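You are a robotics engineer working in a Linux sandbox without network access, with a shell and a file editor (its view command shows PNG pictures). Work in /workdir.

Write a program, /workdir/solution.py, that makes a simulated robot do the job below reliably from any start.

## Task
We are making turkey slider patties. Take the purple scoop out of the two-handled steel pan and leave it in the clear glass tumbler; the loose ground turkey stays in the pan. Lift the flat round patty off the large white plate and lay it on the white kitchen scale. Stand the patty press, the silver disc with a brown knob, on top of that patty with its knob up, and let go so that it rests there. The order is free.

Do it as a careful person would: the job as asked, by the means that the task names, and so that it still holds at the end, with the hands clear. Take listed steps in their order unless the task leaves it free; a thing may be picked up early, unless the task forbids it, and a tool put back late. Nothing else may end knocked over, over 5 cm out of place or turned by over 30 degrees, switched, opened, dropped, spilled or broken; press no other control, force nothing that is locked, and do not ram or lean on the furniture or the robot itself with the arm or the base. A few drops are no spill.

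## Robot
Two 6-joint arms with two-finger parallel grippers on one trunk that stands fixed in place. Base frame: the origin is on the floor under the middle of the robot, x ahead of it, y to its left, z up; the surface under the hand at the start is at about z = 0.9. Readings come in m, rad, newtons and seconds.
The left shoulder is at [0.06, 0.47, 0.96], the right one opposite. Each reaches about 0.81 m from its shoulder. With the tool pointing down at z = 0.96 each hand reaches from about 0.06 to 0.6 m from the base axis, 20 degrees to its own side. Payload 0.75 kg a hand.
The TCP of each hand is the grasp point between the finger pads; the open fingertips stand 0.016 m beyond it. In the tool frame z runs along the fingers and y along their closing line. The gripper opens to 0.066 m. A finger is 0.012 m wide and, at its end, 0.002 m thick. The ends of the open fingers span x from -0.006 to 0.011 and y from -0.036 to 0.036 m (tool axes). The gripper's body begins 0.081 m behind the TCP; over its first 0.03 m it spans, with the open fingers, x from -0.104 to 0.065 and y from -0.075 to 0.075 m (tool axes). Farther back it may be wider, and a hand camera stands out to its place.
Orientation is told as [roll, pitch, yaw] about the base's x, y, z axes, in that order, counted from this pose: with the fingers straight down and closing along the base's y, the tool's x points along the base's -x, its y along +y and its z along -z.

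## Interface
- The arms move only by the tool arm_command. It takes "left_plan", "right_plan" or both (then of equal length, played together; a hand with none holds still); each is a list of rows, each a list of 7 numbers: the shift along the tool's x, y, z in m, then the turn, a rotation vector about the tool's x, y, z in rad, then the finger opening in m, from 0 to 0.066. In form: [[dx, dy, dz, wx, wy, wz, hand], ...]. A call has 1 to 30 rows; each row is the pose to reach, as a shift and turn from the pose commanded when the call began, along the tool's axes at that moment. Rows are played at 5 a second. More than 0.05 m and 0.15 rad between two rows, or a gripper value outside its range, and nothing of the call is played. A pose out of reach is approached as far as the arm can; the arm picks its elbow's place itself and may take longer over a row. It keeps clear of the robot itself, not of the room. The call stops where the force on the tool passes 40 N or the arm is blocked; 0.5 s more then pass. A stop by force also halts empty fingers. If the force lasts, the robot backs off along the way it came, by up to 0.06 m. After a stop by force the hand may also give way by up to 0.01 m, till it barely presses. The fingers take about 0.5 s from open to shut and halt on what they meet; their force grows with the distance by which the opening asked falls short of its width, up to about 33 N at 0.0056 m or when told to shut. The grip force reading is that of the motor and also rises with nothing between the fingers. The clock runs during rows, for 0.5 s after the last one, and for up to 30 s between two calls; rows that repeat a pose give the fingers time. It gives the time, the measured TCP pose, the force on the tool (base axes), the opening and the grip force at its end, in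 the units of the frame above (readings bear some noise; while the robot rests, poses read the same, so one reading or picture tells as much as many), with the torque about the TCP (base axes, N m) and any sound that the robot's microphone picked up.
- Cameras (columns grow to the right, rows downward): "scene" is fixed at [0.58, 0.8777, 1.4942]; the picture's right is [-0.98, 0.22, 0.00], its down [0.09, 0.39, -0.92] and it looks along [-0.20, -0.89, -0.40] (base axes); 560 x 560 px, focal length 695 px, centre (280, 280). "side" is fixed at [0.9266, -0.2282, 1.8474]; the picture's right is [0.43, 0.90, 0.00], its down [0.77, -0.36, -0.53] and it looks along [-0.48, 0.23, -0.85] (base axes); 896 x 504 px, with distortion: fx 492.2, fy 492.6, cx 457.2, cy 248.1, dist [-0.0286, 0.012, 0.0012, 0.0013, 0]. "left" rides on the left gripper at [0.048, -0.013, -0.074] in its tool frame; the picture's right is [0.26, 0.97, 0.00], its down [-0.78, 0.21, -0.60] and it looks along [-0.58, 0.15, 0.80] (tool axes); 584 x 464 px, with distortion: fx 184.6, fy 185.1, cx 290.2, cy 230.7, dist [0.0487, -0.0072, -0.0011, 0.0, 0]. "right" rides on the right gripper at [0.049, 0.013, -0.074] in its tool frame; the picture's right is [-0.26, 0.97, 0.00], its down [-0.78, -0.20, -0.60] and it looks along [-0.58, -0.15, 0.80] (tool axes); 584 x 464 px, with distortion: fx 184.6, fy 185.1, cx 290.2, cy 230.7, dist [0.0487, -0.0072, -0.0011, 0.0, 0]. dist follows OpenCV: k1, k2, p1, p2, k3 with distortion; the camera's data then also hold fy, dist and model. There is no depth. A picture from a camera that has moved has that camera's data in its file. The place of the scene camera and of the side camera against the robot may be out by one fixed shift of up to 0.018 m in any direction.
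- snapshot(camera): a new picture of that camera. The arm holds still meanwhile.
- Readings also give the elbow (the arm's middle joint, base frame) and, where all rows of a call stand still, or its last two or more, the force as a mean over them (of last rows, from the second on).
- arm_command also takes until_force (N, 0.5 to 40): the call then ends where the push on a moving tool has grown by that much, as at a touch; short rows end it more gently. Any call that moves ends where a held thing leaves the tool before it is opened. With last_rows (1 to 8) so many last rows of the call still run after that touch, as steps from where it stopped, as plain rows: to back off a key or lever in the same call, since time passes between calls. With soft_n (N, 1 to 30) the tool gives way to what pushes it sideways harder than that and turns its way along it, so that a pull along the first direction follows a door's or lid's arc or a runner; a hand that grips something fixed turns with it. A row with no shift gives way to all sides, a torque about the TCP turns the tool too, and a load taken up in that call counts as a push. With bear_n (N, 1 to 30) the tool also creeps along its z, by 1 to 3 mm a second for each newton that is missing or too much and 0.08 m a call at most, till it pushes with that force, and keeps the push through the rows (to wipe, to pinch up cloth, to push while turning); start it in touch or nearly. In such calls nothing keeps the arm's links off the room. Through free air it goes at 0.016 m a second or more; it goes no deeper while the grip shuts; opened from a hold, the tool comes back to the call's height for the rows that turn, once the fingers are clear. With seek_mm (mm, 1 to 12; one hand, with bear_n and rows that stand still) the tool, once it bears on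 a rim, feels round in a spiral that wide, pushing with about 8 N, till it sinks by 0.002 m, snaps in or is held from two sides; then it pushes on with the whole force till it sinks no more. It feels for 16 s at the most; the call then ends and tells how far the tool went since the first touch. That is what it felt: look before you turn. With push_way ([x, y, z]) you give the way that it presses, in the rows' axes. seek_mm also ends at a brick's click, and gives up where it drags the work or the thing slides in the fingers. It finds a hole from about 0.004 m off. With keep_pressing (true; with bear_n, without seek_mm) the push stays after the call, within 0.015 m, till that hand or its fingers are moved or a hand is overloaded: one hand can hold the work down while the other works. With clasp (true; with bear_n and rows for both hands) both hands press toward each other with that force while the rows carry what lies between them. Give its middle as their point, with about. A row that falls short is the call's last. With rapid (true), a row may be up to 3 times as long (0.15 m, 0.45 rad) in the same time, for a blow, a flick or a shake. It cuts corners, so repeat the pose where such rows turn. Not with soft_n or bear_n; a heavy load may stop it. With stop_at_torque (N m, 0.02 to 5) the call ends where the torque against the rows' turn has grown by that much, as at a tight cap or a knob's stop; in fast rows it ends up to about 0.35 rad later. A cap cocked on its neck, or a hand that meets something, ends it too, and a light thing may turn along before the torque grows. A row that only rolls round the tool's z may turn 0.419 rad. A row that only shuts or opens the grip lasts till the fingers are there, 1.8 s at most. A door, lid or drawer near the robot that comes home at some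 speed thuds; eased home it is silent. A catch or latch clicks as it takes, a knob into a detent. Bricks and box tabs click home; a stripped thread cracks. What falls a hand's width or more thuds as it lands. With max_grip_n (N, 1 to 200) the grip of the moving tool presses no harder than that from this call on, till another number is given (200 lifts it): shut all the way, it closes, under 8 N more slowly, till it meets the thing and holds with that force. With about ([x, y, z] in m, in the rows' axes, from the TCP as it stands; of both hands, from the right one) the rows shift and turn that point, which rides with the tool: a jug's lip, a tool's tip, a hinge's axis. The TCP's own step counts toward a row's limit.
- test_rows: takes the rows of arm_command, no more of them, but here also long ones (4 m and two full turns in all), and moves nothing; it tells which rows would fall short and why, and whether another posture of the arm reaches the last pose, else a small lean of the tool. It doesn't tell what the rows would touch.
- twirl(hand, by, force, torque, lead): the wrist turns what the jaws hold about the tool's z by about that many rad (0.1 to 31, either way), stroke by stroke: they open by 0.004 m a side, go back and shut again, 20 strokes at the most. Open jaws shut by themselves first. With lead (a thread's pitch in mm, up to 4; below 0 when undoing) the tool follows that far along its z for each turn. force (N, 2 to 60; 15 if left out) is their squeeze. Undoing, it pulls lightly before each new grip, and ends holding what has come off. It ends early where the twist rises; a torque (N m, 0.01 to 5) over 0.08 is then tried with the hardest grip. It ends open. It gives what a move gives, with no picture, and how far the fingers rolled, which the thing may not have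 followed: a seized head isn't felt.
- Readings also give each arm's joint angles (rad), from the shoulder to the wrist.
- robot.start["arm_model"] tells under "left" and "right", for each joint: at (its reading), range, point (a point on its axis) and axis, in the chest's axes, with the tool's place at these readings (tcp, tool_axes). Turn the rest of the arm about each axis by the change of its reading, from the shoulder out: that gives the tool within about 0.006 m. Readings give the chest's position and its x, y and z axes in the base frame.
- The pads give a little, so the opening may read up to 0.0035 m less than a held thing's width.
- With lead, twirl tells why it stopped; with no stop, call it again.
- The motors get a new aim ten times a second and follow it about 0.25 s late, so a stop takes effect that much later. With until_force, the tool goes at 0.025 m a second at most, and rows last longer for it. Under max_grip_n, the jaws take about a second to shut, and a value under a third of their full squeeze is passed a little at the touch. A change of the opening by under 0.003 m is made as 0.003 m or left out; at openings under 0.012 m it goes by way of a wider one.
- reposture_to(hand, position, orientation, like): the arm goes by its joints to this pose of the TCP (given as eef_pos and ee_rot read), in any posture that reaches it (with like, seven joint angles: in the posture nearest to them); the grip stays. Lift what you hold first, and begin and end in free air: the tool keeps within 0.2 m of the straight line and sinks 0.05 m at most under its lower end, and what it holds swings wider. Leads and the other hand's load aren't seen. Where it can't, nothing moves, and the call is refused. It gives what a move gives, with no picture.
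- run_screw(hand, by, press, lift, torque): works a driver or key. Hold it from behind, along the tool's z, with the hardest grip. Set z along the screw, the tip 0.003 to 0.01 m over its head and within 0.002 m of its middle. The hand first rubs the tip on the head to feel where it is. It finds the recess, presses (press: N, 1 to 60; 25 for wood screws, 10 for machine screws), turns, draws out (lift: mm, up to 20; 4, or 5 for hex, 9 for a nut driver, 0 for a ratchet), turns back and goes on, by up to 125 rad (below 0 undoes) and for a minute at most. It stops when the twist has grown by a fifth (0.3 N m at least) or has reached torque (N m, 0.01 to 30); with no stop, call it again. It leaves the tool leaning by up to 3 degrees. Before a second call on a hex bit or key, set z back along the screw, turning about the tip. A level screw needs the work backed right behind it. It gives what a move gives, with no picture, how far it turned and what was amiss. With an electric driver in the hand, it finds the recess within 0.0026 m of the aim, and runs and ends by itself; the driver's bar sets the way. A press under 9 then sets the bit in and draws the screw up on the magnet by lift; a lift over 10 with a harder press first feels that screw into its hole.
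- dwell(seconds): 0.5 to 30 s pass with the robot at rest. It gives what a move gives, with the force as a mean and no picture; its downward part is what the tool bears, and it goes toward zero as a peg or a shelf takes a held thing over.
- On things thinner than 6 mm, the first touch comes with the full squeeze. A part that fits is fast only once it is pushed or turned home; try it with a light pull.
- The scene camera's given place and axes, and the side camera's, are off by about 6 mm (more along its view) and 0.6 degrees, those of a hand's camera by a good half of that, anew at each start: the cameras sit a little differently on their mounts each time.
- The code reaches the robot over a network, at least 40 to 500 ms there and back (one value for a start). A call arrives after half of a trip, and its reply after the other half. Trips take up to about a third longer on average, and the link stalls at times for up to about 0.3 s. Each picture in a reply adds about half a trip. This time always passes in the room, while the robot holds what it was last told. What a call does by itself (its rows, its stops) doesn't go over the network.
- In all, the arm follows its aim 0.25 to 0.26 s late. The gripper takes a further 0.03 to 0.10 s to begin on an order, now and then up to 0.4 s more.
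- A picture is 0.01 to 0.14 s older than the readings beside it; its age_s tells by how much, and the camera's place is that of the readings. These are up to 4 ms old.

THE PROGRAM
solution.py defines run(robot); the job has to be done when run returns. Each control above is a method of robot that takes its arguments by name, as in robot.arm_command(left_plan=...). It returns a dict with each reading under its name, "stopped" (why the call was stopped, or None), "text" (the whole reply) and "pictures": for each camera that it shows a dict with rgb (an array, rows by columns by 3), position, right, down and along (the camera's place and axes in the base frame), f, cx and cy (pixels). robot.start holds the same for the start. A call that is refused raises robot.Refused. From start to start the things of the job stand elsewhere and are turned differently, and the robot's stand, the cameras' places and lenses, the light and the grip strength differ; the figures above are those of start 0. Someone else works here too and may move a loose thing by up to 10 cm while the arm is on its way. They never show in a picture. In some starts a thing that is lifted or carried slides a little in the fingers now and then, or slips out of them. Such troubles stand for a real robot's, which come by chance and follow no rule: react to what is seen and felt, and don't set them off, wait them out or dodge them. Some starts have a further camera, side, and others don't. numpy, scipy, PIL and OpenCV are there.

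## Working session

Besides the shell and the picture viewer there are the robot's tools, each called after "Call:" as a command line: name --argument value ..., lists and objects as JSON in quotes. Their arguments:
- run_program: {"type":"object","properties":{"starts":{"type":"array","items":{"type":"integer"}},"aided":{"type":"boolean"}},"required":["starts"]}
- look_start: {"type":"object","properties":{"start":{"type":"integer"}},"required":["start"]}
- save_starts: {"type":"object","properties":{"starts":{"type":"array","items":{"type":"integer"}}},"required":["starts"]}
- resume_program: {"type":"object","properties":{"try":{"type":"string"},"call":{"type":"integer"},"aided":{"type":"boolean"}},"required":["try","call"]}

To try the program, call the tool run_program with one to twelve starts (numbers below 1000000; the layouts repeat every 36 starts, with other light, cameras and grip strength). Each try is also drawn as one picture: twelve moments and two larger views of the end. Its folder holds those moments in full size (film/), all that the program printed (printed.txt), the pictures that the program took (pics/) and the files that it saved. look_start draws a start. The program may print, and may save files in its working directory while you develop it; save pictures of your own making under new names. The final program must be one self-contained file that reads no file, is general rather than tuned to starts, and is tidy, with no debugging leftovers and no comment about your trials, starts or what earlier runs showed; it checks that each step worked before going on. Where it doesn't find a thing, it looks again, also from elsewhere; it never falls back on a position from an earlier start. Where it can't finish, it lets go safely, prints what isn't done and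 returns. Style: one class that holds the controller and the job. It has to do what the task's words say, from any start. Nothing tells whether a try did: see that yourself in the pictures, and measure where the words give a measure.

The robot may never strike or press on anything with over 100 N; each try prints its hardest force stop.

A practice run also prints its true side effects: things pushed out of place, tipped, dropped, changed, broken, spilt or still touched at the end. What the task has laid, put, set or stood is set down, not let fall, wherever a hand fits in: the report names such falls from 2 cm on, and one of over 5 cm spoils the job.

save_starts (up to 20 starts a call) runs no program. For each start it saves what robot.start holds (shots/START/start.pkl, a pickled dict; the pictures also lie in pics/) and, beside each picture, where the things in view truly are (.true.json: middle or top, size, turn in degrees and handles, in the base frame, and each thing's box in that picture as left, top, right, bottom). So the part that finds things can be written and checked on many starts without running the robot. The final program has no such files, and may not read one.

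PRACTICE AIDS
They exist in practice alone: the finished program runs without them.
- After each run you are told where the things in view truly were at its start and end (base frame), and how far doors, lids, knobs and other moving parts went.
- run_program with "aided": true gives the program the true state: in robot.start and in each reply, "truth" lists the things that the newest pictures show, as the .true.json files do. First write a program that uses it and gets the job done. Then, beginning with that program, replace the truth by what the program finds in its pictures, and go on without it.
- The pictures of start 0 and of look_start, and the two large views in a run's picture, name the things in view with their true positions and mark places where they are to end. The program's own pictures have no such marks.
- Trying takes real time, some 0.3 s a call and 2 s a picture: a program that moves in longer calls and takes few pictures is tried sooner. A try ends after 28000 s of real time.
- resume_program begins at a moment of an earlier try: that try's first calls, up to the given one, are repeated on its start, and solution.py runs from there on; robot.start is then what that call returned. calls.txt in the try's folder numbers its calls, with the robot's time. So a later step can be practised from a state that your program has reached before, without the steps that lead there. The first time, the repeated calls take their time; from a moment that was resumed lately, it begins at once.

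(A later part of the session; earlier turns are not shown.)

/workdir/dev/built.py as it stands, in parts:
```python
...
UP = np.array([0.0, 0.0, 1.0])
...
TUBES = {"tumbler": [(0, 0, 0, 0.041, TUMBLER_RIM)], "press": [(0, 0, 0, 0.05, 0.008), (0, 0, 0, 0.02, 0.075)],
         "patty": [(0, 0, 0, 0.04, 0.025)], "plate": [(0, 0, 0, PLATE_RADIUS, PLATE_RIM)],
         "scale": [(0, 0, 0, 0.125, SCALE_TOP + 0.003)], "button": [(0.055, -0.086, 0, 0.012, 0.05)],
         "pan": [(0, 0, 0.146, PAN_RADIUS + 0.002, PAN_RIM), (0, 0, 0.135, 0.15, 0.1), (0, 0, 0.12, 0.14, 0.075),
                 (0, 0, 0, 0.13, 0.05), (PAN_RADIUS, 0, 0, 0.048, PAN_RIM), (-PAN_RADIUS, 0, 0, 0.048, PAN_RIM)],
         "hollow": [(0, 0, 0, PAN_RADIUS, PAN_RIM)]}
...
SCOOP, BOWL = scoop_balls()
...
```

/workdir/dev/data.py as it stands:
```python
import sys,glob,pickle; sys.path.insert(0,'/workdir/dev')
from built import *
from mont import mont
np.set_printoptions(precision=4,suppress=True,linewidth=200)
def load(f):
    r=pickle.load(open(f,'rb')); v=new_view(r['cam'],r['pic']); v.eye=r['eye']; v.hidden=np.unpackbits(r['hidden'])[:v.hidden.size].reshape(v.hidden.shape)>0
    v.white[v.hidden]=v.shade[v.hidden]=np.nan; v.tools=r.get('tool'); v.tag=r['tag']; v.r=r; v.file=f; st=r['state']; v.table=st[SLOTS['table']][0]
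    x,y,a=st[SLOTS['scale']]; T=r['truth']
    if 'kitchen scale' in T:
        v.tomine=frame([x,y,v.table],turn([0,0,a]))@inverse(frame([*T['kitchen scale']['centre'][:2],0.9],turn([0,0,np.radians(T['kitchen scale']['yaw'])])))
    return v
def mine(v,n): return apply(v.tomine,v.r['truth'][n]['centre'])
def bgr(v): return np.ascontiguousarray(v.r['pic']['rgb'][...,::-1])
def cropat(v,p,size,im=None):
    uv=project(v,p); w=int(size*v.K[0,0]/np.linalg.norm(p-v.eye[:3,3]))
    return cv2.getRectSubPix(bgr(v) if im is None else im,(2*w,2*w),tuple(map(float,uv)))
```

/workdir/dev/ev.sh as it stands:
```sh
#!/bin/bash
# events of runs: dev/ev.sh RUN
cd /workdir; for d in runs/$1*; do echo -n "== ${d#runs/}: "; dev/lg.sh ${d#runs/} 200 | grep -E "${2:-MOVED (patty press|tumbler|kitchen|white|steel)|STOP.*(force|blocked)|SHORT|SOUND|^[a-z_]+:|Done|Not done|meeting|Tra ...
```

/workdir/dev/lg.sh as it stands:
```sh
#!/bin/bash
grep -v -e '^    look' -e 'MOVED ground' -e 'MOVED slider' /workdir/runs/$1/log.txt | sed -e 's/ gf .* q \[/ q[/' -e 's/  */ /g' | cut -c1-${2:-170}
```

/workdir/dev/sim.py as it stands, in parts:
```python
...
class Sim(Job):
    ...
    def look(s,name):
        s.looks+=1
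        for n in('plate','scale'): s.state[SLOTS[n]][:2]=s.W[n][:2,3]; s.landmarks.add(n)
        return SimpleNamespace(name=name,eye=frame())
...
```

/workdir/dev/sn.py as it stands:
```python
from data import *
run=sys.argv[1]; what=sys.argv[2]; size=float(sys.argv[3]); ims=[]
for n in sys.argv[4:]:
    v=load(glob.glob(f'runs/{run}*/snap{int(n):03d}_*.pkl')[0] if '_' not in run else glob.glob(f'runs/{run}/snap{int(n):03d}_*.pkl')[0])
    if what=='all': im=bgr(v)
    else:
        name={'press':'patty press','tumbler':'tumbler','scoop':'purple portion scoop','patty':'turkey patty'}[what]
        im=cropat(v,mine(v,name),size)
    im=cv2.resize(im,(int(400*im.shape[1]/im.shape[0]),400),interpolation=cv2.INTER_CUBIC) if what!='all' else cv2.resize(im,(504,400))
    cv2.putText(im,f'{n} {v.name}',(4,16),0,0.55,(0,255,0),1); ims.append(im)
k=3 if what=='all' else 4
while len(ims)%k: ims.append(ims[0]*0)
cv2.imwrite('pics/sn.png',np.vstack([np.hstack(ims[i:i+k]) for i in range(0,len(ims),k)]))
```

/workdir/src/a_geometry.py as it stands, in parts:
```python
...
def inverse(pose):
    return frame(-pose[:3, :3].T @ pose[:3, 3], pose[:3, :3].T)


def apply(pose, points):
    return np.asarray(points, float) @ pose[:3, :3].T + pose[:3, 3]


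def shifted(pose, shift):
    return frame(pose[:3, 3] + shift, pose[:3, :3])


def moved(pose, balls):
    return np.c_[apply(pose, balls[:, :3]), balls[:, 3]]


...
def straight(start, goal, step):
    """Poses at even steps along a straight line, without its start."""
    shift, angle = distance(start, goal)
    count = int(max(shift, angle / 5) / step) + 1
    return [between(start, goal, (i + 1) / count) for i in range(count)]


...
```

```bash
cd /workdir; for s in 72 73 74 75 76 77 78 79 80 81 82 83; do echo "== $s $(grep VARIANT runs/031_start$s/log.txt)"; dev/lg.sh 031_start$s 220 | awk '/STEP lay_patty/{p=1} /STEP stand_press/{p=0} p' | grep -E "holds|grip [lr]|lay_patty:" | head -12 | cut -c1-190; done 2>&1 | head -120
```

```text
== 72 VARIANT 0.004 0.64 0.13
 grip r t=111.8 [ 0.4505 -0.3999 1.0467] gap 0.0661 q[ 0.15 -0.01 1.64 0.09 1.32 -0.1 ]
 grip r t=124.7 [ 0.4543 -0.3827 0.9209] gap 0.0414 q[ 0.2 0.22 1.75 0.09 1.16 -0.05]
 holds right patty True 0.0414 [ 0.45 -0.3868 0.9204] z[0.01 0. 1. ] miss [-0.6 -2.5 6.2] top 11 corners [-5, 0, 2, 4]
 holds right patty True 0.041 [ 0.4504 -0.3899 0.9567] z[0.02 0. 1. ] miss [-0.2 -2.6 9.2] top 11 corners [-3, 0, -3, 3]
 holds right patty True 0.041 [ 0.3728 -0.1178 0.9616] z[-0.06 -0.02 1. ] miss [-0.8 -0.6 13.1] top 12 corners [0, 1, -7, 1]
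 grip r t=140.0 [ 0.3771 -0.1158 0.9344] gap 0.0661 q[0.84 0.4 1.43 0.04 1.25 0.58]
== 73 VARIANT 0.006 0.64 0.15
 grip r t=105.4 [ 0.4596 -0.3394 1.0528] gap 0.0659 q[ 0.32 0.07 1.53 -0. 1.37 -0.04]
 grip r t=117.4 [ 0.463 -0.3278 0.9251] gap 0.0425 q[ 0.34 0.29 1.64 -0.02 1.24 0.19]
 holds right patty True 0.0425 [ 0.456 -0.3302 0.9228] z[-0. -0. 1.] miss [-0.3 -2.3 6.4] top 12 corners [-5, 0, 1, 1]
 holds right patty True 0.0422 [ 0.4532 -0.3276 0.9562] z[0.02 0. 1. ] miss [ 0.7 -1.7 10.9] top 12 corners [-2, 2, -2, -13]
 holds right patty True 0.0422 [ 0.3755 -0.0623 0.9631] z[-0.07 -0.02 1. ] miss [-0.6 -0.5 13. ] top 14 corners [1, 5, -6, -5]
 grip r t=131.9 [ 0.3809 -0.0572 0.9408] gap 0.0659 q[ 0.93 0.58 1.12 -0.06 1.42 0.82]
== 74 VARIANT 0.004 0.7 0.17
 grip r t=115.5 [ 0.4547 -0.2974 1.052 ] gap 0.0659 q[ 0.42 0.09 1.5 0.01 1.32 -0.03]
 holds right patty True 0.0426 [ 0.451 -0.2851 0.9228] z[-0.01 0.01 1. ] miss [ 0.4 -3.1 7.9] top 12 corners [-3, -1, 2, -7]
 grip r t=132.9 [ 0.4548 -0.2836 0.9258] gap 0.0426 q[ 0.46 0.31 1.6 -0. 1.19 0.31]
 holds right patty True 0.0426 [ 0.4508 -0.2857 0.9231] z[-0.01 0.01 1. ] miss [ 0.2 -2.6 8.1] top 12 corners [-3, -1, 2, -8]
 holds right patty False 0.0422 [ 0.4485 -0.2825 0.9547] z[0.02 0.01 1. ] miss [-1.3 -1.6 39.7] top 11 corners [-3, -1, 1, -6]
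lay_patty: the patty is not in the right hand
 holds right patty False 0.0422 [ 0.4486 -0.2825 0.9547] z[0.02 0.01 1. ] miss [-1.3 -1.7 39.6] top 11 corners [-3, -1, 1, -6]
 grip r t=140.5 [ 0.4534 -0.2802 0.9599] gap 0.0659 q[0.46 0.29 1.52 0.01 1.32 0.3 ]
 grip r t=151.3 [ 0.4524 -0.2975 1.0521] gap 0.0659 q[ 0.42 0.09 1.5 0.02 1.33 -0.03]
 grip r t=164.3 [ 0.4537 -0.2806 0.9233] gap 0.042 q[0.46 0.32 1.6 0.01 1.19 0.2 ]
 holds right patty False 0.042 [ 0.45 -0.282 0.9243] z[-0. 0. 1.] miss [ 0.5 -1.9 8.2] top 11 corners [-5, -1, 0, -7]
lay_patty: the patty is not in the right hand
== 75 VARIANT 0.004 0.76 0.19
 grip r t=102.2 [ 0.462 -0.3902 1.0493] gap 0.066 q[ 0.17 0.04 1.58 0.05 1.38 -0.04]
 grip r t=112.4 [ 0.4657 -0.3792 0.9256] gap 0.0433 q[0.2 0.25 1.7 0.03 1.23 0.09]
 holds right patty True 0.0433 [ 0.4606 -0.38 0.9232] z[-0. 0. 1.] miss [-1. -1.7 7.8] top 11 corners [-5, -1, 3, 1]
 holds right patty True 0.0427 [ 0.4588 -0.3773 0.9263] z[0.01 0. 1. ] miss [-1.9 -2.1 8.9] top 11 corners [-5, -3, -1, 1]
 holds right patty True 0.0427 [ 0.4585 -0.3757 0.9542] z[0.03 0. 1. ] miss [-1.2 -1.5 10.8] top 12 corners [-5, -3, 0, 0]
 holds right patty True 0.0427 [ 0.3786 -0.1096 0.9615] z[-0.06 -0.01 1. ] miss [-3.1 -0.6 11.9] top 12 corners [-2, 0, -3, -4]
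 grip r t=127.9 [ 0.3827 -0.1096 0.9383] gap 0.0658 q[ 0.84 0.43 1.38 -0.02 1.33 0.82]
== 76 VARIANT 0.004 0.64 0.21000000000000002
 grip r t=105.1 [ 0.4465 -0.3901 1.0465] gap 0.066 q[ 0.18 -0.01 1.64 0.04 1.3 0.01]
 holds right patty True 0.0415 [ 0.4468 -0.3776 0.9217] z[-0. 0. 1.] miss [-1. -2.5 7.1] top 11 corners [-5, -2, 1, 3]
 grip r t=118.7 [ 0.4506 -0.3735 0.9233] gap 0.0413 q[0.22 0.22 1.75 0.04 1.15 0.05]
 holds right patty True 0.0413 [ 0.4468 -0.3776 0.9218] z[-0. 0. 1.] miss [-1. -2.5 7.2] top 11 corners [-5, -2, 1, 3]
 holds right patty True 0.0412 [ 0.4477 -0.38 0.955 ] z[0.01 0.01 1. ] miss [-0.2 -3. 10.1] top 11 corners [-3, -1, -3, 3]
 holds right patty False 0.0412 [ 0.3671 -0.1105 0.9657] z[-0.07 -0.02 1. ] miss [-68.5 221.9 51.6] top 11 corners [-5, -3, 0, -5]
lay_patty: the patty is not in the right hand
 holds right patty False 0.0412 [ 0.3674 -0.1107 0.9658] z[-0.07 -0.02 1. ] miss [-68.2 221.9 51.5] top 11 corners [-5, -3, 0, -5]
 grip r t=129.6 [ 0.3713 -0.1061 0.9676] gap 0.066 q[ 0.86 0.39 1.35 -0. 1.33 0.67]
 grip r t=173.6 [ 0.4345 -0.3456 1.0517] gap 0.066 q[ 0.3 -0.02 1.64 0.04 1.31 0.02]
 grip r t=186.1 [ 0.4395 -0.3342 0.9229] gap 0.0331 q[0.32 0.22 1.75 0.04 1.15 0.14]
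 holds right patty True 0.0331 [ 0.4344 -0.3326 0.9228] z[-0. -0. 1.] miss [-2. 2.7 7.6] top 11 corners [-5, -4, 0, 2]
== 77 VARIANT 0.006 0.64 0.23
 grip r t=107.2 [ 0.4557 -0.2973 1.0539] gap 0.0659 q[ 0.41 0.11 1.47 0.03 1.38 -0.01]
 grip r t=126.3 [ 0.4592 -0.2798 0.9254] gap 0.0421 q[0.44 0.34 1.55 0.02 1.25 0.31]
 holds right patty True 0.0421 [ 0.4529 -0.2837 0.9239] z[0. 0. 1.] miss [-0.9 -3.8 7.3] top 11 corners [-4, 1, 0, -5]
 holds right patty True 0.0416 [ 0.4523 -0.2807 0.9629] z[ 0. -0.01 1. ] miss [-2.7 -3.9 18.4] top 24 corners [11, 20, -18, -13]
 holds right patty False 0.0416 [ 0.373 -0.0118 0.9643] z[-0.1 -0.11 0.99] miss [-124.3 234. 48.9] top 11 corners [-4, -1, 1, -5]
lay_patty: the patty is not in the right hand
 holds right patty False 0.0416 [ 0.3731 -0.0117 0.9641] z[-0.1 -0.11 0.99] miss [-124.4 233.9 48.7] top 11 corners [-4, -1, 1, -5]
 grip r t=138.6 [ 0.3756 -0.0047 0.9669] gap 0.0659 q[ 0.98 0.66 0.89 -0.01 1.45 0.24]
 grip r t=183.6 [ 0.4995 -0.2573 1.0497] gap 0.0659 q[ 0.45 0.31 1.19 0.02 1.45 -0.01]
 grip r t=196.3 [ 0.5021 -0.244 0.922 ] gap 0.0359 q[0.47 0.53 1.26 0.02 1.36 0.02]
 holds right patty True 0.0359 [ 0.4965 -0.2476 0.9226] z[ 0. -0. 1.] miss [ 0.4 -1.3 6.2] top 12 corners [-5, -1, -1, -6]
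 holds right patty True 0.0356 [ 0.4947 -0.2469 0.9594] z[0.01 0.01 1. ] miss [ 0.6 -1.6 7. ] top 12 corners [-5, -1, -2, -8]
== 78 VARIANT 0.004 0.7 0.25
 grip r t=118.7 [ 0.4589 -0.2882 1.0473] gap 0.066 q[0.4 0.13 1.46 0.07 1.38 0.02]
 holds right patty True 0.0413 [ 0.4515 -0.2767 0.9231] z[0. 0. 1.] miss [-0.2 0.1 8.9] top 11 corners [2, 0, 0, -1]
 grip r t=135.6 [ 0.4565 -0.2749 0.9233] gap 0.0413 q[ 0.43 0.34 1.56 0.07 1.26 -0.25]
 holds right patty True 0.0413 [ 0.4517 -0.2768 0.9232] z[0. 0. 1.] miss [-0. 0. 9.] top 11 corners [2, 0, 0, -1]
 holds right patty True 0.0415 [ 0.4529 -0.2808 0.9583] z[0.01 0. 1. ] miss [ 0.1 -0.1 14.1] top 13 corners [1, -3, 0, -3]
 holds right patty True 0.0415 [ 0.3738 -0.0103 0.9625] z[-0.1 -0.1 0.99] miss [-2.7 -2. 15.1] top 14 corners [0, 0, -6, -9]
 grip r t=151.1 [ 0.3757 -0.0107 0.9355] gap 0.066 q[0.95 0.65 1.02 0.04 1.36 0.26]
== 79 VARIANT 0.004 0.76 0.27
 grip r t=104.8 [ 0.4504 -0.3929 1.0495] gap 0.066 q[ 0.18 -0. 1.62 0.03 1.33 -0.03]
 grip r t=115.0 [ 0.4574 -0.3786 0.9242] gap 0.0422 q[0.22 0.24 1.72 0.01 1.18 0.13]
 holds right patty True 0.0422 [ 0.4531 -0.3808 0.9225] z[0. 0. 1.] miss [ 0. -0.8 7.4] top 11 corners [-4, -1, -3, 1]
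 holds right patty True 0.0417 [ 0.452 -0.3779 0.9556] z[0.03 0. 1. ] miss [-0.2 -1. 10.6] top 12 corners [-3, -2, -1, -2]
 holds right patty True 0.0416 [ 0.3715 -0.1112 0.9619] z[-0.06 -0.01 1. ] miss [-1.2 -0.9 12.9] top 13 corners [1, 2, -4, -8]
 grip r t=128.9 [ 0.3749 -0.1089 0.938 ] gap 0.0656 q[ 0.87 0.42 1.4 -0.03 1.27 0.86]
== 80 VARIANT 0.004 0.64 0.29000000000000004
 grip r t=105.5 [ 0.4545 -0.2907 1.0533] gap 0.0659 q[ 0.45 0.12 1.47 -0.06 1.36 -0. ]
 holds right patty False 0.0425 [ 0.4536 -0.2789 0.9255] z[0. 0.01 1. ] miss [-0. -1.5 7.7] top 11 corners [-4, -2, 1, 0]
 grip r t=118.0 [ 0.4573 -0.2769 0.9266] gap 0.0425 q[ 0.48 0.35 1.56 -0.07 1.24 0.33]
lay_patty: the patty is not in the right hand
 holds right patty False 0.0425 [ 0.4536 -0.2789 0.9255] z[0. 0.01 1. ] miss [-0. -1.5 7.7] top 11 corners [-5, -2, 1, 0]
 grip r t=119.8 [ 0.4572 -0.2768 0.9265] gap 0.0655 q[ 0.48 0.35 1.56 -0.07 1.24 0.33]
 grip r t=126.3 [ 0.4551 -0.2916 1.0604] gap 0.0655 q[ 0.45 0.12 1.45 -0.06 1.39 -0.01]
 holds right patty False 0.0331 [ 0.4539 -0.2767 0.9262] z[ 0. -0. 1.] miss [-0.2 -0.7 7.6] top 12 corners [-5, -3, 1, 2]
 grip r t=138.7 [ 0.458 -0.2763 0.9254] gap 0.0331 q[ 0.48 0.35 1.56 -0.06 1.24 0.32]
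lay_patty: the patty is not in the right hand
 holds right patty False 0.0331 [ 0.4539 -0.2767 0.9262] z[ 0. -0. 1.] miss [-0.2 -0.7 7.6] top 12 corners [-5, -3, 1, 2]
 grip r t=140.5 [ 0.4581 -0.2763 0.9254] gap 0.0659 q[ 0.48 0.35 1.56 -0.06 1.24 0.32]
== 81 VARIANT 0.006 0.64 0.31
 grip r t=105.4 [ 0.4493 -0.394 1.0476] gap 0.0659 q[ 0.2 -0.01 1.63 0. 1.32 -0.05]
 grip r t=116.9 [ 0.4577 -0.3758 0.9233] gap 0.0425 q[ 0.24 0.24 1.72 -0. 1.18 0. ]
 holds right patty True 0.0425 [ 0.4518 -0.3794 0.9235] z[ 0. -0. 1.] miss [ 0.1 -1.5 7.5] top 10 corners [-5, -1, 1, -4]
 holds right patty True 0.0421 [ 0.453 -0.3822 0.9581] z[0.02 0. 1. ] miss [ 0.2 -1.4 10.1] top 11 corners [-2, 1, -5, -3]
 holds right patty True 0.0421 [ 0.371 -0.1143 0.9619] z[-0.06 -0.01 1. ] miss [-0.4 -0.6 12.9] top 15 corners [4, 6, -11, -4]
 grip r t=131.2 [ 0.3785 -0.1074 0.9386] gap 0.0659 q[ 0.87 0.42 1.39 -0.05 1.27 0.61]
== 82 VARIANT 0.004 0.7 0.33
 grip r t=98.7 [ 0.4517 -0.3942 1.0481] gap 0.066 q[ 0.19 0. 1.62 0.02 1.34 -0.04]
 holds right patty True 0.0416 [ 0.4549 -0.3849 0.9233] z[-0. 0.01 1. ] miss [-0.3 -3. 7.9] top 11 corners [-4, -2, 2, 1]
 grip r t=111.5 [ 0.4589 -0.3825 0.9247] gap 0.0416 q[0.22 0.24 1.72 0.01 1.19 0.09]
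 holds right patty True 0.0416 [ 0.4549 -0.3849 0.9233] z[-0. 0.01 1. ] miss [-0.3 -3. 7.9] top 11 corners [-4, -2, 2, 1]
 holds right patty True 0.0413 [ 0.4551 -0.3815 0.9565] z[0.02 0. 1. ] miss [-0.3 -2.7 9.2] top 11 corners [-5, -4, 3, 0]
 holds right patty True 0.0413 [ 0.3758 -0.1153 0.9622] z[-0.07 -0. 1. ] miss [-1.8 -1.8 11. ] top 11 corners [-2, -1, -1, -4]
 grip r t=124.6 [ 0.3783 -0.1106 0.938 ] gap 0.066 q[ 0.87 0.42 1.39 -0.04 1.29 0.82]
== 83 VARIANT 0.004 0.76 0.35
 grip r t=99.7 [ 0.4507 -0.3918 1.0503] gap 0.0659 q[ 0.21 -0. 1.62 -0.01 1.33 -0.05]
 holds right patty True 0.0421 [ 0.45 -0.3813 0.9236] z[-0. 0. 1.] miss [-0.7 -2.4 8.5] top 12 corners [-4, 2, 0, -7]
 grip r t=112.4 [ 0.4549 -0.3795 0.9249] gap 0.0421 q[ 0.24 0.23 1.73 -0.02 1.17 -0.02]
 holds right patty True 0.0421 [ 0.45 -0.3813 0.9235] z[-0. 0. 1.] miss [-0.7 -2.4 8.4] top 12 corners [-4, 2, 0, -7]
 holds right patty True 0.0419 [ 0.4479 -0.3789 0.9557] z[ 0.03 -0. 1. ] miss [-1. -3.1 12.6] top 12 corners [-8, -1, 2, -7]
 holds right patty True 0.0419 [ 0.3711 -0.1123 0.9612] z[-0.06 -0.02 1. ] miss [-3.5 -1.9 17.8] top 18 corners [5, 11, -10, -14]
 grip r t=125.6 [ 0.3775 -0.1101 0.941 ] gap 0.0659 q[ 0.88 0.41 1.4 -0.07 1.27 0.61]
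```

```bash
cd /workdir; cat runs/031_start74/printed.txt | head -20; ls runs/031_start74 | head -30; python3 - <<'E'
import json,glob
f=sorted(glob.glob('shots/2/pics/*.true.json'))
for x in f[:1]:
    for t in json.load(open(x))['things']:
        if 'patty' in t['name']: print(t)
E
```

```text
calls.txt
film
film.png
log.txt
mark_01_begin.pkl
mark_02_lay_patty.pkl
mark_03_lay_patty.pkl
mark_04_lay_patty.pkl
mark_05_stand_press.pkl
mark_06_stand_press.pkl
mark_07_stand_press.pkl
mark_08_move_scoop.pkl
mark_09_move_scoop.pkl
mark_10_move_scoop.pkl
mark_11_lay_patty.pkl
mark_12_lay_patty.pkl
mark_13_lay_patty.pkl
mark_14_stand_press.pkl
mark_15_stand_press.pkl
mark_16_move_scoop.pkl
mark_17_lay_patty.pkl
pics
printed.txt
snap000_right_begin.pkl
snap001_right_begin.pkl
snap002_right_begin.pkl
snap003_right_begin.pkl
snap004_right_begin.pkl
snap005_right_begin.pkl
snap006_right_begin.pkl
{'name': 'turkey patty', 'centre': [0.45, -0.28, 0.915], 'corners': [[0.482, -0.27, 0.909], [0.442, -0.246, 0.916], [0.415, -0.284, 0.916], [0.459, -0.31, 0.909]], 'top_z': 0.924, 'box': [49, 154, 97, 176]}
{'name': 'patty press', 'centre': [0.384, 0.269, 0.937], 'size': [0.098, 0.098, 0.075], 'yaw': -172.0, 'tilt': 0, 'foot_top_z': [0.9, 0.975], 'box': [332, 181, 380, 221]}
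{'name': 'white patty plate', 'centre': [0.45, -0.28, 0.912], 'size': [0.254, 0.254, 0.023], 'yaw': -90.0, 'tilt': 0, 'foot_top_z': [0.9, 0.923], 'box': [-14, 90, 139, 175]}
```

```bash
cd /workdir; grep -n "look\|STEP" runs/031_start76/log.txt | awk '/STEP lay_patty/{p=1} /STEP move_scoop/{p=0} p' | head -60 | tr '\n' ' ' | sed 's/  */ /g' | cut -c1-2500
```

```text
28:STEP lay_patty 29: look 17 right ['plate'] 33: look 18 right ['plate'] 35: look 19 right ['plate'] 40: look 20 right [] 43: look 21 right [] 47: look 22 right ['plate'] 50: look 23 right ['scale'] 54:STEP recover 55: look 24 right ['scale'] 60:STEP lay_patty 61: look 25 right ['scale', 'plate'] 63: look 26 right ['scale', 'plate'] 64: look 27 right ['scale', 'plate'] 65: look 28 right ['scale', 'plate'] 66: look 29 left ['scale', 'plate'] 67: look 30 left ['scale'] 68: look 31 left ['scale', 'plate'] 69: look 32 scene ['scale', 'plate'] 70: look 33 side ['scale', 'plate'] 72: look 34 right ['scale', 'plate'] 76: look 35 right ['plate'] 78: look 36 right ['plate'] 83: look 37 right [] 86: look 38 right [] 90: look 39 right ['plate'] 93: look 40 right ['scale'] 101:STEP lay_patty 102: look 41 right ['scale', 'plate'] 106:STEP stand_press 107: look 42 left ['scale'] 108: look 43 left ['scale', 'plate'] 109: look 44 left ['scale', 'plate'] 111: look 45 right ['scale', 'plate'] 115: look 46 right [] 122: look 47 right ['scale'] 123: look 48 scene ['scale', 'plate'] 124: look 49 side ['scale', 'plate'] 132:STEP stand_press 133: look 50 right ['scale'] 134: look 51 right ['scale', 'plate'] 135: look 52 right ['scale', 'plate'] 219:STEP lay_patty 222:STEP stand_press 223: look 89 right ['scale'] 224: look 90 right ['scale', 'plate'] 225: look 91 right ['scale', 'plate'] 288:STEP lay_patty 291:STEP stand_press 292: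 look 122 right ['scale'] 293: look 123 right ['scale', 'plate'] 294: look 124 right ['scale', 'plate'] 
```

```bash
cd /workdir; PYTHONPATH=$PYTHONPATH:dev python3 dev/sn.py 031_start76 patty 0.13 17 19 34 36 41 45 47 51
```

```text
(no output)
```

View /workdir/pics/sn.png

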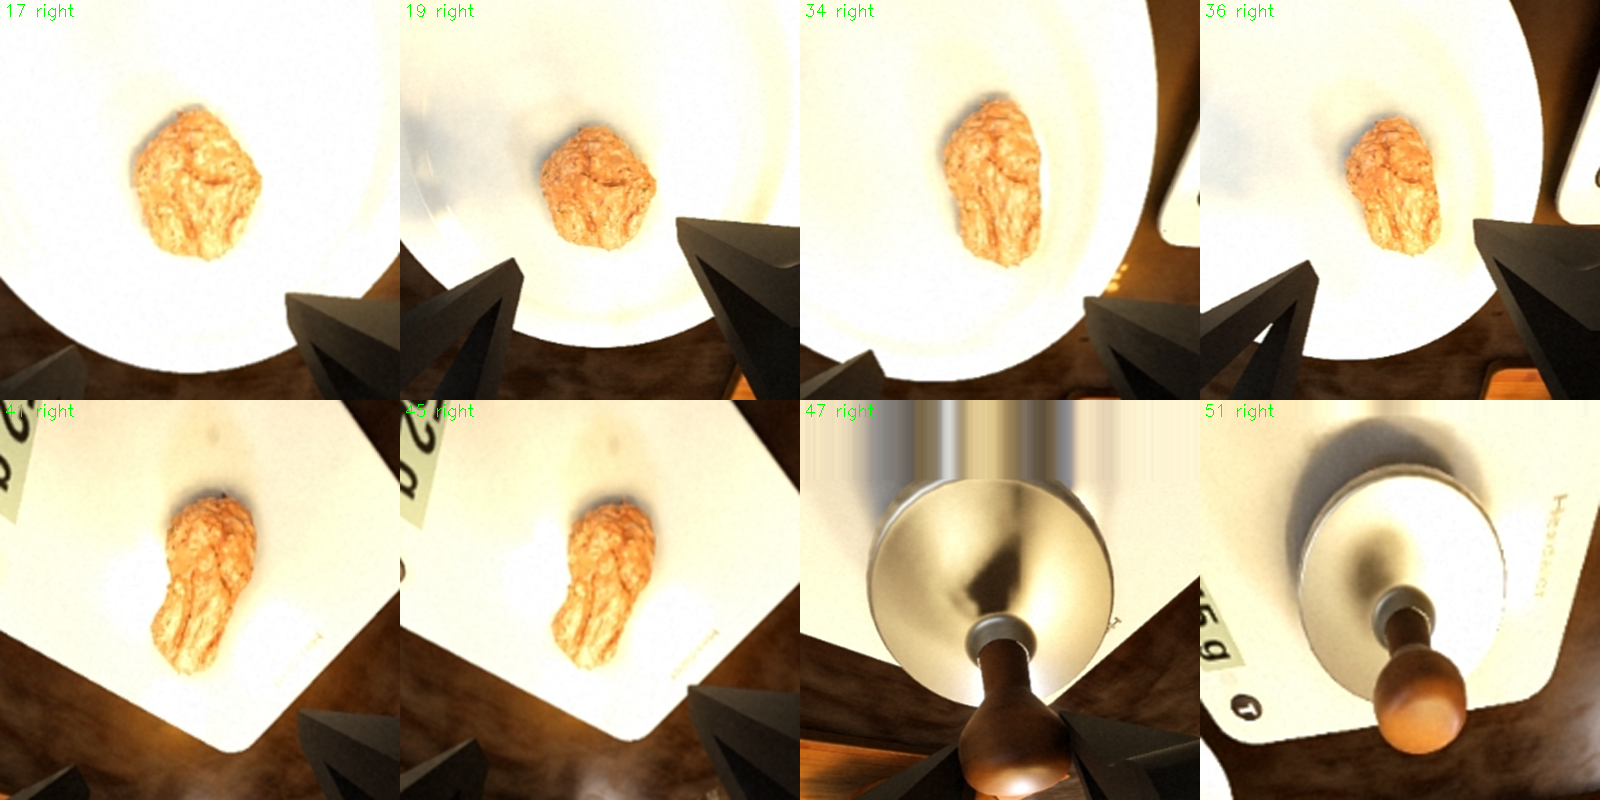

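```bash
cd /workdir; dev/ev.sh 031 | cut -c1-900; cat dev/t_pk.py; cat dev/pexp.py | head -40
```

```text
== 031_start72:  MOVED patty press [0.37, -0.114, 0.97] -> [0.374, -0.112, 0.971] 5 call 92| picked right at [-0.000 -0.000 0.017] y [ 0. -1. 0.] z [0.77 0. 0.64] 0s| ms: scoop is not in the right hand| truth scoop {centre: [0.661, -0.124, 0.981], yaw: 49.0, tilt: 50}| DROP [ 0.650 -0.155 1.052 ] z[ 0.45 0.46 -0.76]| picked right at [ 0.001 -0.001 0.016] y [-1. -0. -0.] z [-0. 0.58 0.81] 1s| ms: scoop is not in the right hand| truth scoop {centre: [0.656, -0.111, 0.98], yaw: 16.0, tilt: 52}| MOVED steel mixing pan [0.751, -0.05, 0.969] -> [0.755, -0.048, 0.969] 0 call 205| MOVED steel mixing pan [0.755, -0.048, 0.969] -> [0.747, -0.053, 0.969] 0 call 206| picked right at [-0.000 -0.001 0.015] y [ 1. -0. 0.] z [-0. -0.48 0.88] 0s| Done.|
== 031_start73:  MOVED patty press [0.303, 0.155, 0.937] -> [0.302, 0.221, 0.938] 0 call 80| stand_press: the press is no longer where it was| MOVED patty press [0.369, -0.061, 0.975] -> [0.369, -0.064, 0.972] 3 call 113| picked right at [0.000 0.000 0.014] y [-0. -1. 0.] z [0.84 0. 0.54] 0s| DROP [ 0.629 -0.096 1.128] z[ 0.51 0.48 -0.71]| ms: scoop is not in the right hand| truth scoop {centre: [0.718, -0.021, 0.964], yaw: 28.0, tilt: 28}| ms: scoop is out of reach| truth scoop {centre: [0.718, -0.021, 0.964], yaw: 28.0, tilt: 28}| ms: scoop is out of reach| truth scoop {centre: [0.718, -0.021, 0.964], yaw: 28.0, tilt: 28}| ms: scoop is out of reach| truth scoop {centre: [0.718, -0.021, 0.964], yaw: 28.0, tilt: 28}| ms: scoop is out of reach| truth scoop {centre: [0.718, -0.021, 0.964], yaw: 28.0, tilt: 28}| ms: scoop is out of reach| truth scoop {centre: [0.718, -0.021, 0.964], yaw: 28
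== 031_start74:  3 lay_patty: the patty is not in the right hand| 3 stand_press: the patty is not on the scale| picked right at [-0.001 0.001 0.016] y [ 0. -1. 0.] z [0.37 0. 0.93] 0s| DROP [ 0.605 -0.030 1.131] z[ 0.47 0.49 -0.73]| ms: scoop is not in the right hand| truth scoop {centre: [0.569, -0.105, 0.913], yaw: -75.0, tilt: 179}| picked left at [0.000 0.000 0.013] y [-0. -0.97 -0.25] z [-0.68 -0.18 0.71] 1s| 2 lay_patty: the patty is not in the right hand| Done.|
== 031_start75:  MOVED patty press [0.311, 0.091, 0.937] -> [0.342, 0.174, 0.938] 0 call 83| stand_press: the press is no longer where it was| picked right at [-0.001 0.000 0.017] y [-0. 1. 0.] z [0.48 0. 0.88] 0s| DROP [ 0.605 -0.094 1.122] z[ 0.46 0.49 -0.74]| ms: scoop is not in the right hand| truth scoop {centre: [0.484, -0.122, 0.924], yaw: -157.0, tilt: 170}| MOVED patty press [0.372, -0.111, 0.972] -> [0.367, -0.108, 0.972] 3 call 230| picked right at [-0.000 0.000 0.055] y [-0. -1. -0.] z [-0.95 0. -0.3 ] 2s| Done.|
== 031_start76:  lay_patty: the patty is not in the right hand| picked right at [-0.002 -0.000 0.016] y [ 0. 1. -0.] z [0.76 0. 0.65] 0s| DROP [ 0.595 -0.081 1.122] z[ 0.49 0.47 -0.73]| ms: scoop is not in the right hand| truth scoop {centre: [0.669, -0.081, 0.995], yaw: 25.0, tilt: 23}| ms: scoop is out of reach| truth scoop {centre: [0.669, -0.081, 0.995], yaw: 25.0, tilt: 23}| ms: scoop is out of reach| truth scoop {centre: [0.669, -0.081, 0.995], yaw: 25.0, tilt: 23}| ms: scoop is out of reach| truth scoop {centre: [0.669, -0.081, 0.995], yaw: 25.0, tilt: 23}| ms: scoop is out of reach| truth scoop {centre: [0.669, -0.081, 0.995], yaw: 25.0, tilt: 23}| ms: scoop is out of reach| truth scoop {centre: [0.669, -0.081, 0.995], yaw: 25.0, tilt: 23}| ms: scoop is out of reach| truth scoop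 {centre: [0.669, -0.081, 0.995], yaw: 25.0, tilt: 23}| ms: scoop is out of reach| truth scoop {centre:
== 031_start77:  lay_patty: the patty is not in the right hand| MOVED tumbler [0.495, 0.22, 0.946] -> [0.508, 0.3, 0.946] 0 call 150| picked right at [-0.001 -0.000 0.016] y [ 0. -1. 0.] z [0.36 0. 0.93] 2s| HO| DROP [ 0.573 -0.051 1.131] z[ 0.69 0.32 -0.65]| ms: scoop is not in the right hand| truth scoop {centre: [0.525, -0.101, 0.908], yaw: 54.0, tilt: 7}| picked right at [ 0.000 -0.000 0.096] y [-0. -1. -0.] z [-0.84 0. 0.54] 2s| HO| ms: scoop is not in the right hand| truth scoop {centre: [0.529, -0.07, 0.908], yaw: 36.0, tilt: 7}| picked right at [-0.001 -0.000 0.093] y [-0. -1. 0.] z [-0.95 0.01 0.31] 2s| HO| Done.|
== 031_start78:  picked right at [ 0.001 -0.000 0.014] y [-0. -1. 0.] z [0.37 0. 0.93] 3s| HO| DROP [ 0.566 -0.046 1.126] z[ 0.66 0.34 -0.68]| ms: scoop is not in the right hand| truth scoop {centre: [0.488, -0.183, 0.917], yaw: 79.0, tilt: 9}| picked right at [0.008 0.000 0.012] y [ 0.01 -1. 0.01] z [-0.76 0. 0.65] 5s| HO| Done.|
== 031_start79:  picked right at [-0.002 -0.000 0.017] y [-0. -1. -0.] z [ 0.84 -0. 0.55] 0s| DROP [ 0.552 -0.011 1.117] z[ 0.37 0.59 -0.72]| ms: scoop is not in the right hand| truth scoop {centre: [0.503, 0.005, 0.913], yaw: 73.0, tilt: 179}| picked right at [-0.007 0.001 0.050] y [-0. 0.88 0.48] z [ 0.9 -0.2 0.38] 3s| Done.|
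== 031_start80:  2 lay_patty: the patty is not in the right hand| MOVED patty press [0.368, -0.014, 0.972] -> [0.364, -0.015, 0.973] 2 call 127| picked right at [-0.001 0.000 0.016] y [ 0. -1. 0.] z [0.36 0. 0.93] 2s| ms: scoop is not in the right hand| truth scoop {centre: [0.66, -0.023, 0.982], yaw: 40.0, tilt: 51}| picked right at [-0.000 0.000 0.016] y [ 0. 1. -0.] z [0.36 0. 0.93] 3s| HO| DROP [ 0.625 -0.043 1.135] z[ 0.57 0.48 -0.67]| ms: scoop is not in the right hand| truth scoop {centre: [0.672, -0.015, 1.001], yaw: 28.0, tilt: 29}| picked left at [-0.000 0.000 0.014] y [1. 0. 0.] z [-0. 0.84 0.54] 1s| Done.|
== 031_start81:  MOVED patty press [0.304, 0.127, 0.937] -> [0.361, 0.177, 0.938] 0 call 71| stand_press: the press is not in the left hand| picked right at [-0.001 -0.000 0.017] y [-0. -1. 0.] z [0.36 0. 0.93] 0s| DROP [ 0.505 -0.012 1.113 ] z[ 0.41 0.56 -0.72]| ms: scoop is not in the right hand| truth scoop {centre: [0.469, -0.076, 0.916], yaw: 64.0, tilt: 4}| picked right at [ 0.005 -0.000 0.055] y [-0. 1. -0.] z [-1. -0. 0.07] 2s| Done.|
== 031_start82:  MOVED patty press [0.291, 0.063, 0.937] -> [0.351, 0.047, 0.938] 0 call 83| MOVED patty press [0.351, 0.047, 0.938] -> [0.357, 0.046, 0.938] 0 call 84| stand_press: the press is no longer where it was| MOVED patty press [0.357, 0.046, 0.938] -> [0.388, 0.038, 0.938] 0 call 85| picked right at [-0.001 0.000 0.015 ] y [-0. 1. -0.] z [0.37 0. 0.93] 0s| DROP [0.503 0.033 1.103] z[ 0.33 0.67 -0.66]| ms: scoop is not in the right hand| truth scoop {centre: [0.399, -0.038, 0.917], yaw: 121.0, tilt: 3}| picked right at [ 0.007 -0.000 0.095] y [0. 1. 0.] z [-1. 0. 0.07] 12s| ms: scoop is not in the right hand| truth scoop {centre: [0.41, -0.033, 0.917], yaw: 115.0, tilt: 3}| picked right at [ 0.009 -0.001 0.094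] y [ 0. -1. -0.] z [-0.98 -0. 0.19] 17s| HO| Done.|
== 031_start83:  picked right at [-0.000 -0.000 0.016] y [-0. -1. 0.] z [0.37 0. 0.93] 0s| DROP [0.457 0.002 1.102] z[ 0.35 0.58 -0.74]| ms: scoop is not in the right hand| Done.|
from sim import *
class S(Sim):
    def scoop_pick(s):
        h,g=super().scoop_pick(); p=s.things['scoop']@g; print(' pick',h[0],'depth',apply(g,PAD)[2].round(3),'tool z',p[:3,2],'y in scoop',g[:3,1],'along',g[2,2].round(2),'q',backward(h,p),file=sys.stderr); return h,g
    def travel(s,h,pose,*a,**k):
        q0=s.posture(h); r=super().travel(h,pose,*a,**k)
        if h in s.held and s.held[h].name=='scoop': print('   travel',q0,'->',s.posture(h),'scoop z',(pose@s.held[h].pose)[:3,2],'high',round(s.high['scoop'],2),file=sys.stderr)
for k in map(int,sys.argv[1:]):
    print(k,file=sys.stderr)
    with contextlib.redirect_stdout(io.StringIO()): S(k,k).run()
from devjob import *
class P:
    def __init__(s,robot,mark='008_start0/mark_hover.pkl'):
        s.j=j=Dev(robot,mark); s.h='right'; s.c=j.more['c']; s.ax=j.more['ax']
        s.low=frame(s.c*[1,1,0]+[0,0,j.table+0.0055+0.016],s.ax)
    def tr(s,f,*a):
        for k in range(4):
            try: return f(*a)
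            except Trouble as e: print('   !',str(e)[22:75]); s.j.reset_aim(s.h)
    def z(s,z,step=0.004,free=False): s.tr(s.j.glide,s.h,shifted(s.low,[0,0,z]),step,free)
    def grip(s,op,f=6): s.tr(s.j.grip,s.h,op,f)
    def wait(s,n=25): s.tr(lambda:s.j.play(s.h,[s.j.aim[s.h]]*n))
    def see(s,tag,scene=True):
        j=s.j; j.note(j.robot.dwell(seconds=0.7)); j.look(s.h,tag)
        if scene: j.look('scene',tag)
        t=j.truth['turkey patty']; print(f"{tag:8s} tip {1e3*(j.pose(s.h)[2,3]-0.016-j.table):.1f} gap {j.gap(s.h)} gf {j.reply[s.h+'_grip_force']} Fz {j.reply[s.h+'_force'][2]}",t['centre'],[c[2] for c in t['corners']],t['top_z'])
    def toscale(s,z):
        j=s.j; t=apply(j.landmark('scale'),[0,0.018,0.018+0.016]); s.low=frame(t,turn([0,0,bearing(s.h,t)-bearing(s.h,s.c)])@s.ax); s.z(z,0.02,True)
    def lift(s):
        s.see('shut',False); s.z(0.006,0.002); s.see('z6',False); s.z(0.014,0.003); s.see('z14',False); s.z(0.04); s.see('z40'); s.wait(); s.see('wait')
    def trial(s,tilt,op,fwd=0.0,up=0.0,turnby=0.0):
        j=s.j; h=s.h; v=j.look(h,'pre'); o=patty_outline(v,s.c); 
        m=cv2.moments(o[:,:2].astype(np.float32)*1000); cen=np.array([m['m10'],m['m01'],0])/m['m00']/1000
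        ax=turn([0,0,turnby])@s.ax; y=ax[:,1]; f=-ax[:,0]; l=o@y; cen=cen+y*((l.max()+l.min())/2-cen@y); print('cen',cen,s.c,'w',l.max()-l.min())
        s.ax=ax@turn([0,-tilt,0]); depth=0.016*np.cos(tilt)+0.011*np.sin(tilt); zt=(depth-0.009-0.0025*np.sin(tilt))/np.cos(tilt); off=zt*np.sin(tilt)-0.0025*np.cos(tilt)
        assert s.ax[:,2]@f>=-1e-6
        s.low=frame(cen+f*(fwd-off)+[0,0,j.table+0.0058+up+depth],s.ax)
        g=shifted(s.low,[0,0,0.026]); j.glide(h,g,0.01); j.settle(h,g,0.001); s.z(0); s.grip(op,12); s.see('shut',False); s.z(0.012,0.003); s.z(0.045); s.see('up')
        t=apply(j.landmark('scale'),[0,0.018,0.018+depth]); s.low=frame(t,turn([0,0,bearing(h,t)-bearing(h,s.c)])@s.ax); s.z(0.033,0.02,True); s.wait(); s.see('over')
        s.z(0.003); s.grip(OPEN); s.z(0.04); s.see('off',False)
```

```bash
cd /workdir; dev/lg.sh 031_start82 200 | awk '/STEP stand_press/{p=1} /STEP move_scoop/{p=0} p' | head -24; grep -n "look" runs/031_start82/log.txt | awk -F: '$1>62 && $1<85' | tr '\n' ' ' | sed 's/  */ /g'; dev/lg.sh 031_start81 200 | awk '/STEP stand_press/{p=1} /STEP move_scoop/{p=0} p' | head -22
```

```text
STEP stand_press
 spot press n=3 half 0.12 -> [0.2977 0.0629 0.9387] z[0. 0. 1.] miss [0.4 1.1 2.5] (0.3s)
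 spot patty n=1 half 0.12 -> [ 0.3759 -0.111 0.9262] z[0. 0. 1.] miss [-0.8 -0.5 0. ] (0.0s)
 grip r t=157.9 [ 0.383 -0.1236 1.0661] gap 0.066 q[ 0.82 0.25 1.23 0.02 1.46 -0.05]
 MOVED patty press [0.291, 0.063, 0.937] -> [0.351, 0.047, 0.938] 0 call 83 tools [array([0.27, 0.55, 1.2 ]), array([0.29, 0.04, 1.02])]
 travel r t=160.1 [0.2902 0.045 1.0183] err [1.3 1.9 0.9] [-0.2 0. -0. ] gap 0.066 q[ 1.15 0.45 1.12 0.02 1.18 -0.02]
 MOVED patty press [0.351, 0.047, 0.938] -> [0.357, 0.046, 0.938] 0 call 84 tools [array([0.27, 0.55, 1.2 ]), array([0.29, 0.04, 1.02])]
stand_press: the press is no longer where it was
 -> None
STEP recover
 MOVED patty press [0.357, 0.046, 0.938] -> [0.388, 0.038, 0.938] 0 call 85 tools [array([0.27, 0.55, 1.2 ]), array([0.29, 0.05, 1.02])]
 -> None
MARK mark_05_stand_press.pkl 85 t 161.2
STEP stand_press
 spot press n=3 half 0.12 -> [0.3947 0.0369 0.9388] z[0. 0. 1.] miss [0.5 0.4 1.5] (0.3s)
 spot press n=3 half 0.12 -> [0.3947 0.0369 0.9389] z[0. 0. 1.] miss [0.6 0.4 1.5] (0.3s)
 spot patty n=1 half 0.12 -> [ 0.3759 -0.1109 0.9264] z[0. 0. 1.] miss [-0.7 -0.6 0. ] (0.0s)
 grip r t=202.4 [ 0.3851 -0.1217 1.058 ] gap 0.066 q[ 0.82 0.27 1.23 0.02 1.45 -0.05]
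 travel r t=204.1 [0.3795 0.014 1.013 ] err [-0.1 0. -2.1] [-0.2 0.3 -0.1] gap 0.066 q[ 0.99 0.45 1.17 0.02 1.03 -0.02]
 glide r t=206.0 [0.3893 0.0306 0.9791] err [-1.3 0.1 -0.5] [-0.1 0.1 -0. ] gap 0.066 q[ 0.99 0.54 1.14 0.02 0.97 -0.02]
 glide r t=207.6 [0.3954 0.0397 0.9614] err [-1. 0.8 -1.1] [-0.1 0. 0.1] gap 0.066 q[ 0.99 0.59 1.11 0.02 0.95 -0.02]
 grip r t=208.9 [0.3961 0.0404 0.9619] gap 0.0374 q[ 0.99 0.59 1.11 0.01 0.95 -0.02]
 holds right press True 0.0374 [0.3965 0.0387 0.9394] z[-0. -0. 1.] miss [1.4 2.1 2. ] 
 glide r t=211.1 [0.3946 0.0385 0.9797] err [ -1.8 -0.5 -12.8] [-1. 0.6 -0. ] gap 0.0374 q[ 0.99 0.59 1.05 0.02 1.04 -0.02]
64: look 25 left ['scale'] 65: look 26 left ['scale', 'plate'] 66: look 27 left ['scale', 'plate'] 68: look 28 right ['scale'] 74: look 29 right ['scale'] 82: look 30 left ['scale'] 83: look 31 left ['scale', 'plate'] 84: look 32 left ['scale', 'plate'] STEP stand_press
 MOVED patty press [0.304, 0.127, 0.937] -> [0.361, 0.177, 0.938] 0 call 71 tools [array([0.32, 0.19, 1.07]), array([ 0.27, -0.55, 1.21])]
 spot press n=3 half 0.12 -> None (0.3s)
 spot press n=8 half 0.6 -> [0.3656 0.1796 0.9385] z[0. 0. 1.] miss [0.9 3. 1.5] (2.1s)
 spot press n=3 half 0.12 -> [0.3646 0.1776 0.9386] z[0. 0. 1.] miss [-0. 1.1 1.5] (0.3s)
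 spot patty n=1 half 0.12 -> [ 0.3737 -0.1118 0.9261] z[0. 0. 1.] miss [-0.5 0.6 0. ] (0.0s)
 grip l t=220.1 [0.2656 0.5469 1.2013] gap 0.0659 q[-0.37 -0.48 1.56 0.02 1.87 -0.01]
 travel l t=224.5 [0.3479 0.2154 1.0075] err [ 0.3 -1.8 3.4] [-0.1 -0.3 0.1] gap 0.0659 q[ 0.5 -0.24 2.22 0.82 0.67 -1.16]
 glide l t=226.9 [0.3601 0.1906 0.9781] err [ 1.1 -0.2 0.9] [-0.1 0. 0.1] gap 0.0659 q[ 0.55 -0.12 2.21 0.91 0.56 -1.25]
 glide l t=228.8 [0.366 0.1789 0.9627] err [1.4 0.2 0.4] [-0.1 -0.1 0.3] gap 0.0659 q[ 0.58 -0.06 2.2 0.98 0.51 -1.31]
 grip l t=230.3 [0.3666 0.1777 0.9634] gap 0.0386 q[ 0.57 -0.05 2.2 0.99 0.51 -1.33]
 holds left press True 0.0386 [0.3653 0.1773 0.9392] z[-0. 0.01 1. ] miss [-1.2 1.7 2.1] 
 glide l t=232.4 [0.3644 0.1793 0.9825] err [-0.2 0.7 -9.8] [ 0.7 0.8 -0.2] gap 0.0386 q[ 0.58 -0.09 2.15 0.84 0.58 -1.15]
 STOP stopped in row 3 (left hand): the held thing left the tool; the commanded pose is now the [array([ 0.71, -0.1 , 2.11, 0.71, 0.52, -0.92])]
 holds left press False 0.0 [0.3429 0.145 0.973 ] z[ 0.01 -0.01 1. ] miss [-16.6 -34.7 35.8] 
 travel l t=235.3 [0.3446 0.1451 0.9971] err [-30.4 256.5 -24.7] [ 0.4 0.7 -5.1] gap 0.0 q[ 0.71 -0.1 2.11 0.7 0.52 -0.92]
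stand_press: the press is not in the left hand
 -> None
STEP recover
 holds left press False 0.0 [0.3429 0.145 0.973 ] z[ 0.01 -0.01 1. ] miss [-16.6 -34.7 35.8] 
 grip l t=236.9 [0.3446 0.1454 0.9971] gap 0.0655 q[ 0.71 -0.1 2.11 0.7 0.52 -0.92]
 -> None
```

```bash
cd /workdir; cat > dev/t_out.py <<'E'
from sim import *
j=Sim(0); j.look('right'); j.unknown=0
W=j.W; pan=W['pan']; sc=W['scoop']; print(sc[:3,3],pan[:3,3])
def gap(p):
    x,y,z,size=moved(inverse(pan)@p,SCOOP).T; g=[]
    for ax,ay,inner,outer,top in TUBES['pan']:
        r=np.hypot(x-ax,y-ay); out,over=np.maximum(r-outer,inner-r if inner else -1),z-top
        g.append((np.where(np.minimum(out,over)>0,np.hypot(out,over),np.maximum(out,over))-size).min())
    return np.array(g)
def d(up,al): return shifted(sc,up*UP+al*sc[2,2]*sc[:3,2])
print(gap(sc),gap(d(.015,.04)))
for up,al in [(.05,.13),(.06,.12),(.06,.1),(.07,.11),(.07,.09),(.08,.08),(.12,.04)]:
    ps=straight(d(.015,.04),d(up,al),0.01); b=apply(ps[-1],BOWL[:,:3].mean(0))
    print(up,al,[int(1e3*gap(p).min()) for p in ps],'bowl r',np.linalg.norm((b-pan[:3,3])[:2]).round(3),'low',(moved(ps[-1],SCOOP)@[0,0,1,-1]).min().round(3))
E
PYTHONPATH=$PYTHONPATH:dev python3 dev/t_out.py
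```

```text
[ 0.624 -0.153  1.054] [ 0.751 -0.05   0.9  ]
[-0.002  0.002  0.004 -0.03   0.061  0.14 ] [ 0.007  0.01  -0.001  0.011  0.067  0.153]
0.05 0.13 [1, 2, 2, 4, 2, 4, 6, 11, 18, 26, 34] bowl r 0.146 low 1.055
0.06 0.12 [2, 3, 4, 6, 5, 7, 10, 15, 21, 29, 38] bowl r 0.141 low 1.059
0.06 0.1 [2, 4, 5, 8, 8, 10, 14, 19, 27] bowl r 0.132 low 1.046
0.07 0.11 [2, 4, 5, 8, 8, 10, 13, 18, 25, 33, 42] bowl r 0.136 low 1.062
0.07 0.09 [2, 5, 6, 9, 10, 12, 15, 19, 25, 31] bowl r 0.127 low 1.049
0.08 0.08 [3, 6, 8, 12, 13, 15, 19, 24, 30, 37] bowl r 0.122 low 1.053
0.12 0.04 [5, 10, 13, 18, 22, 26, 31, 37, 43, 50, 58] bowl r 0.103 low 1.066
```

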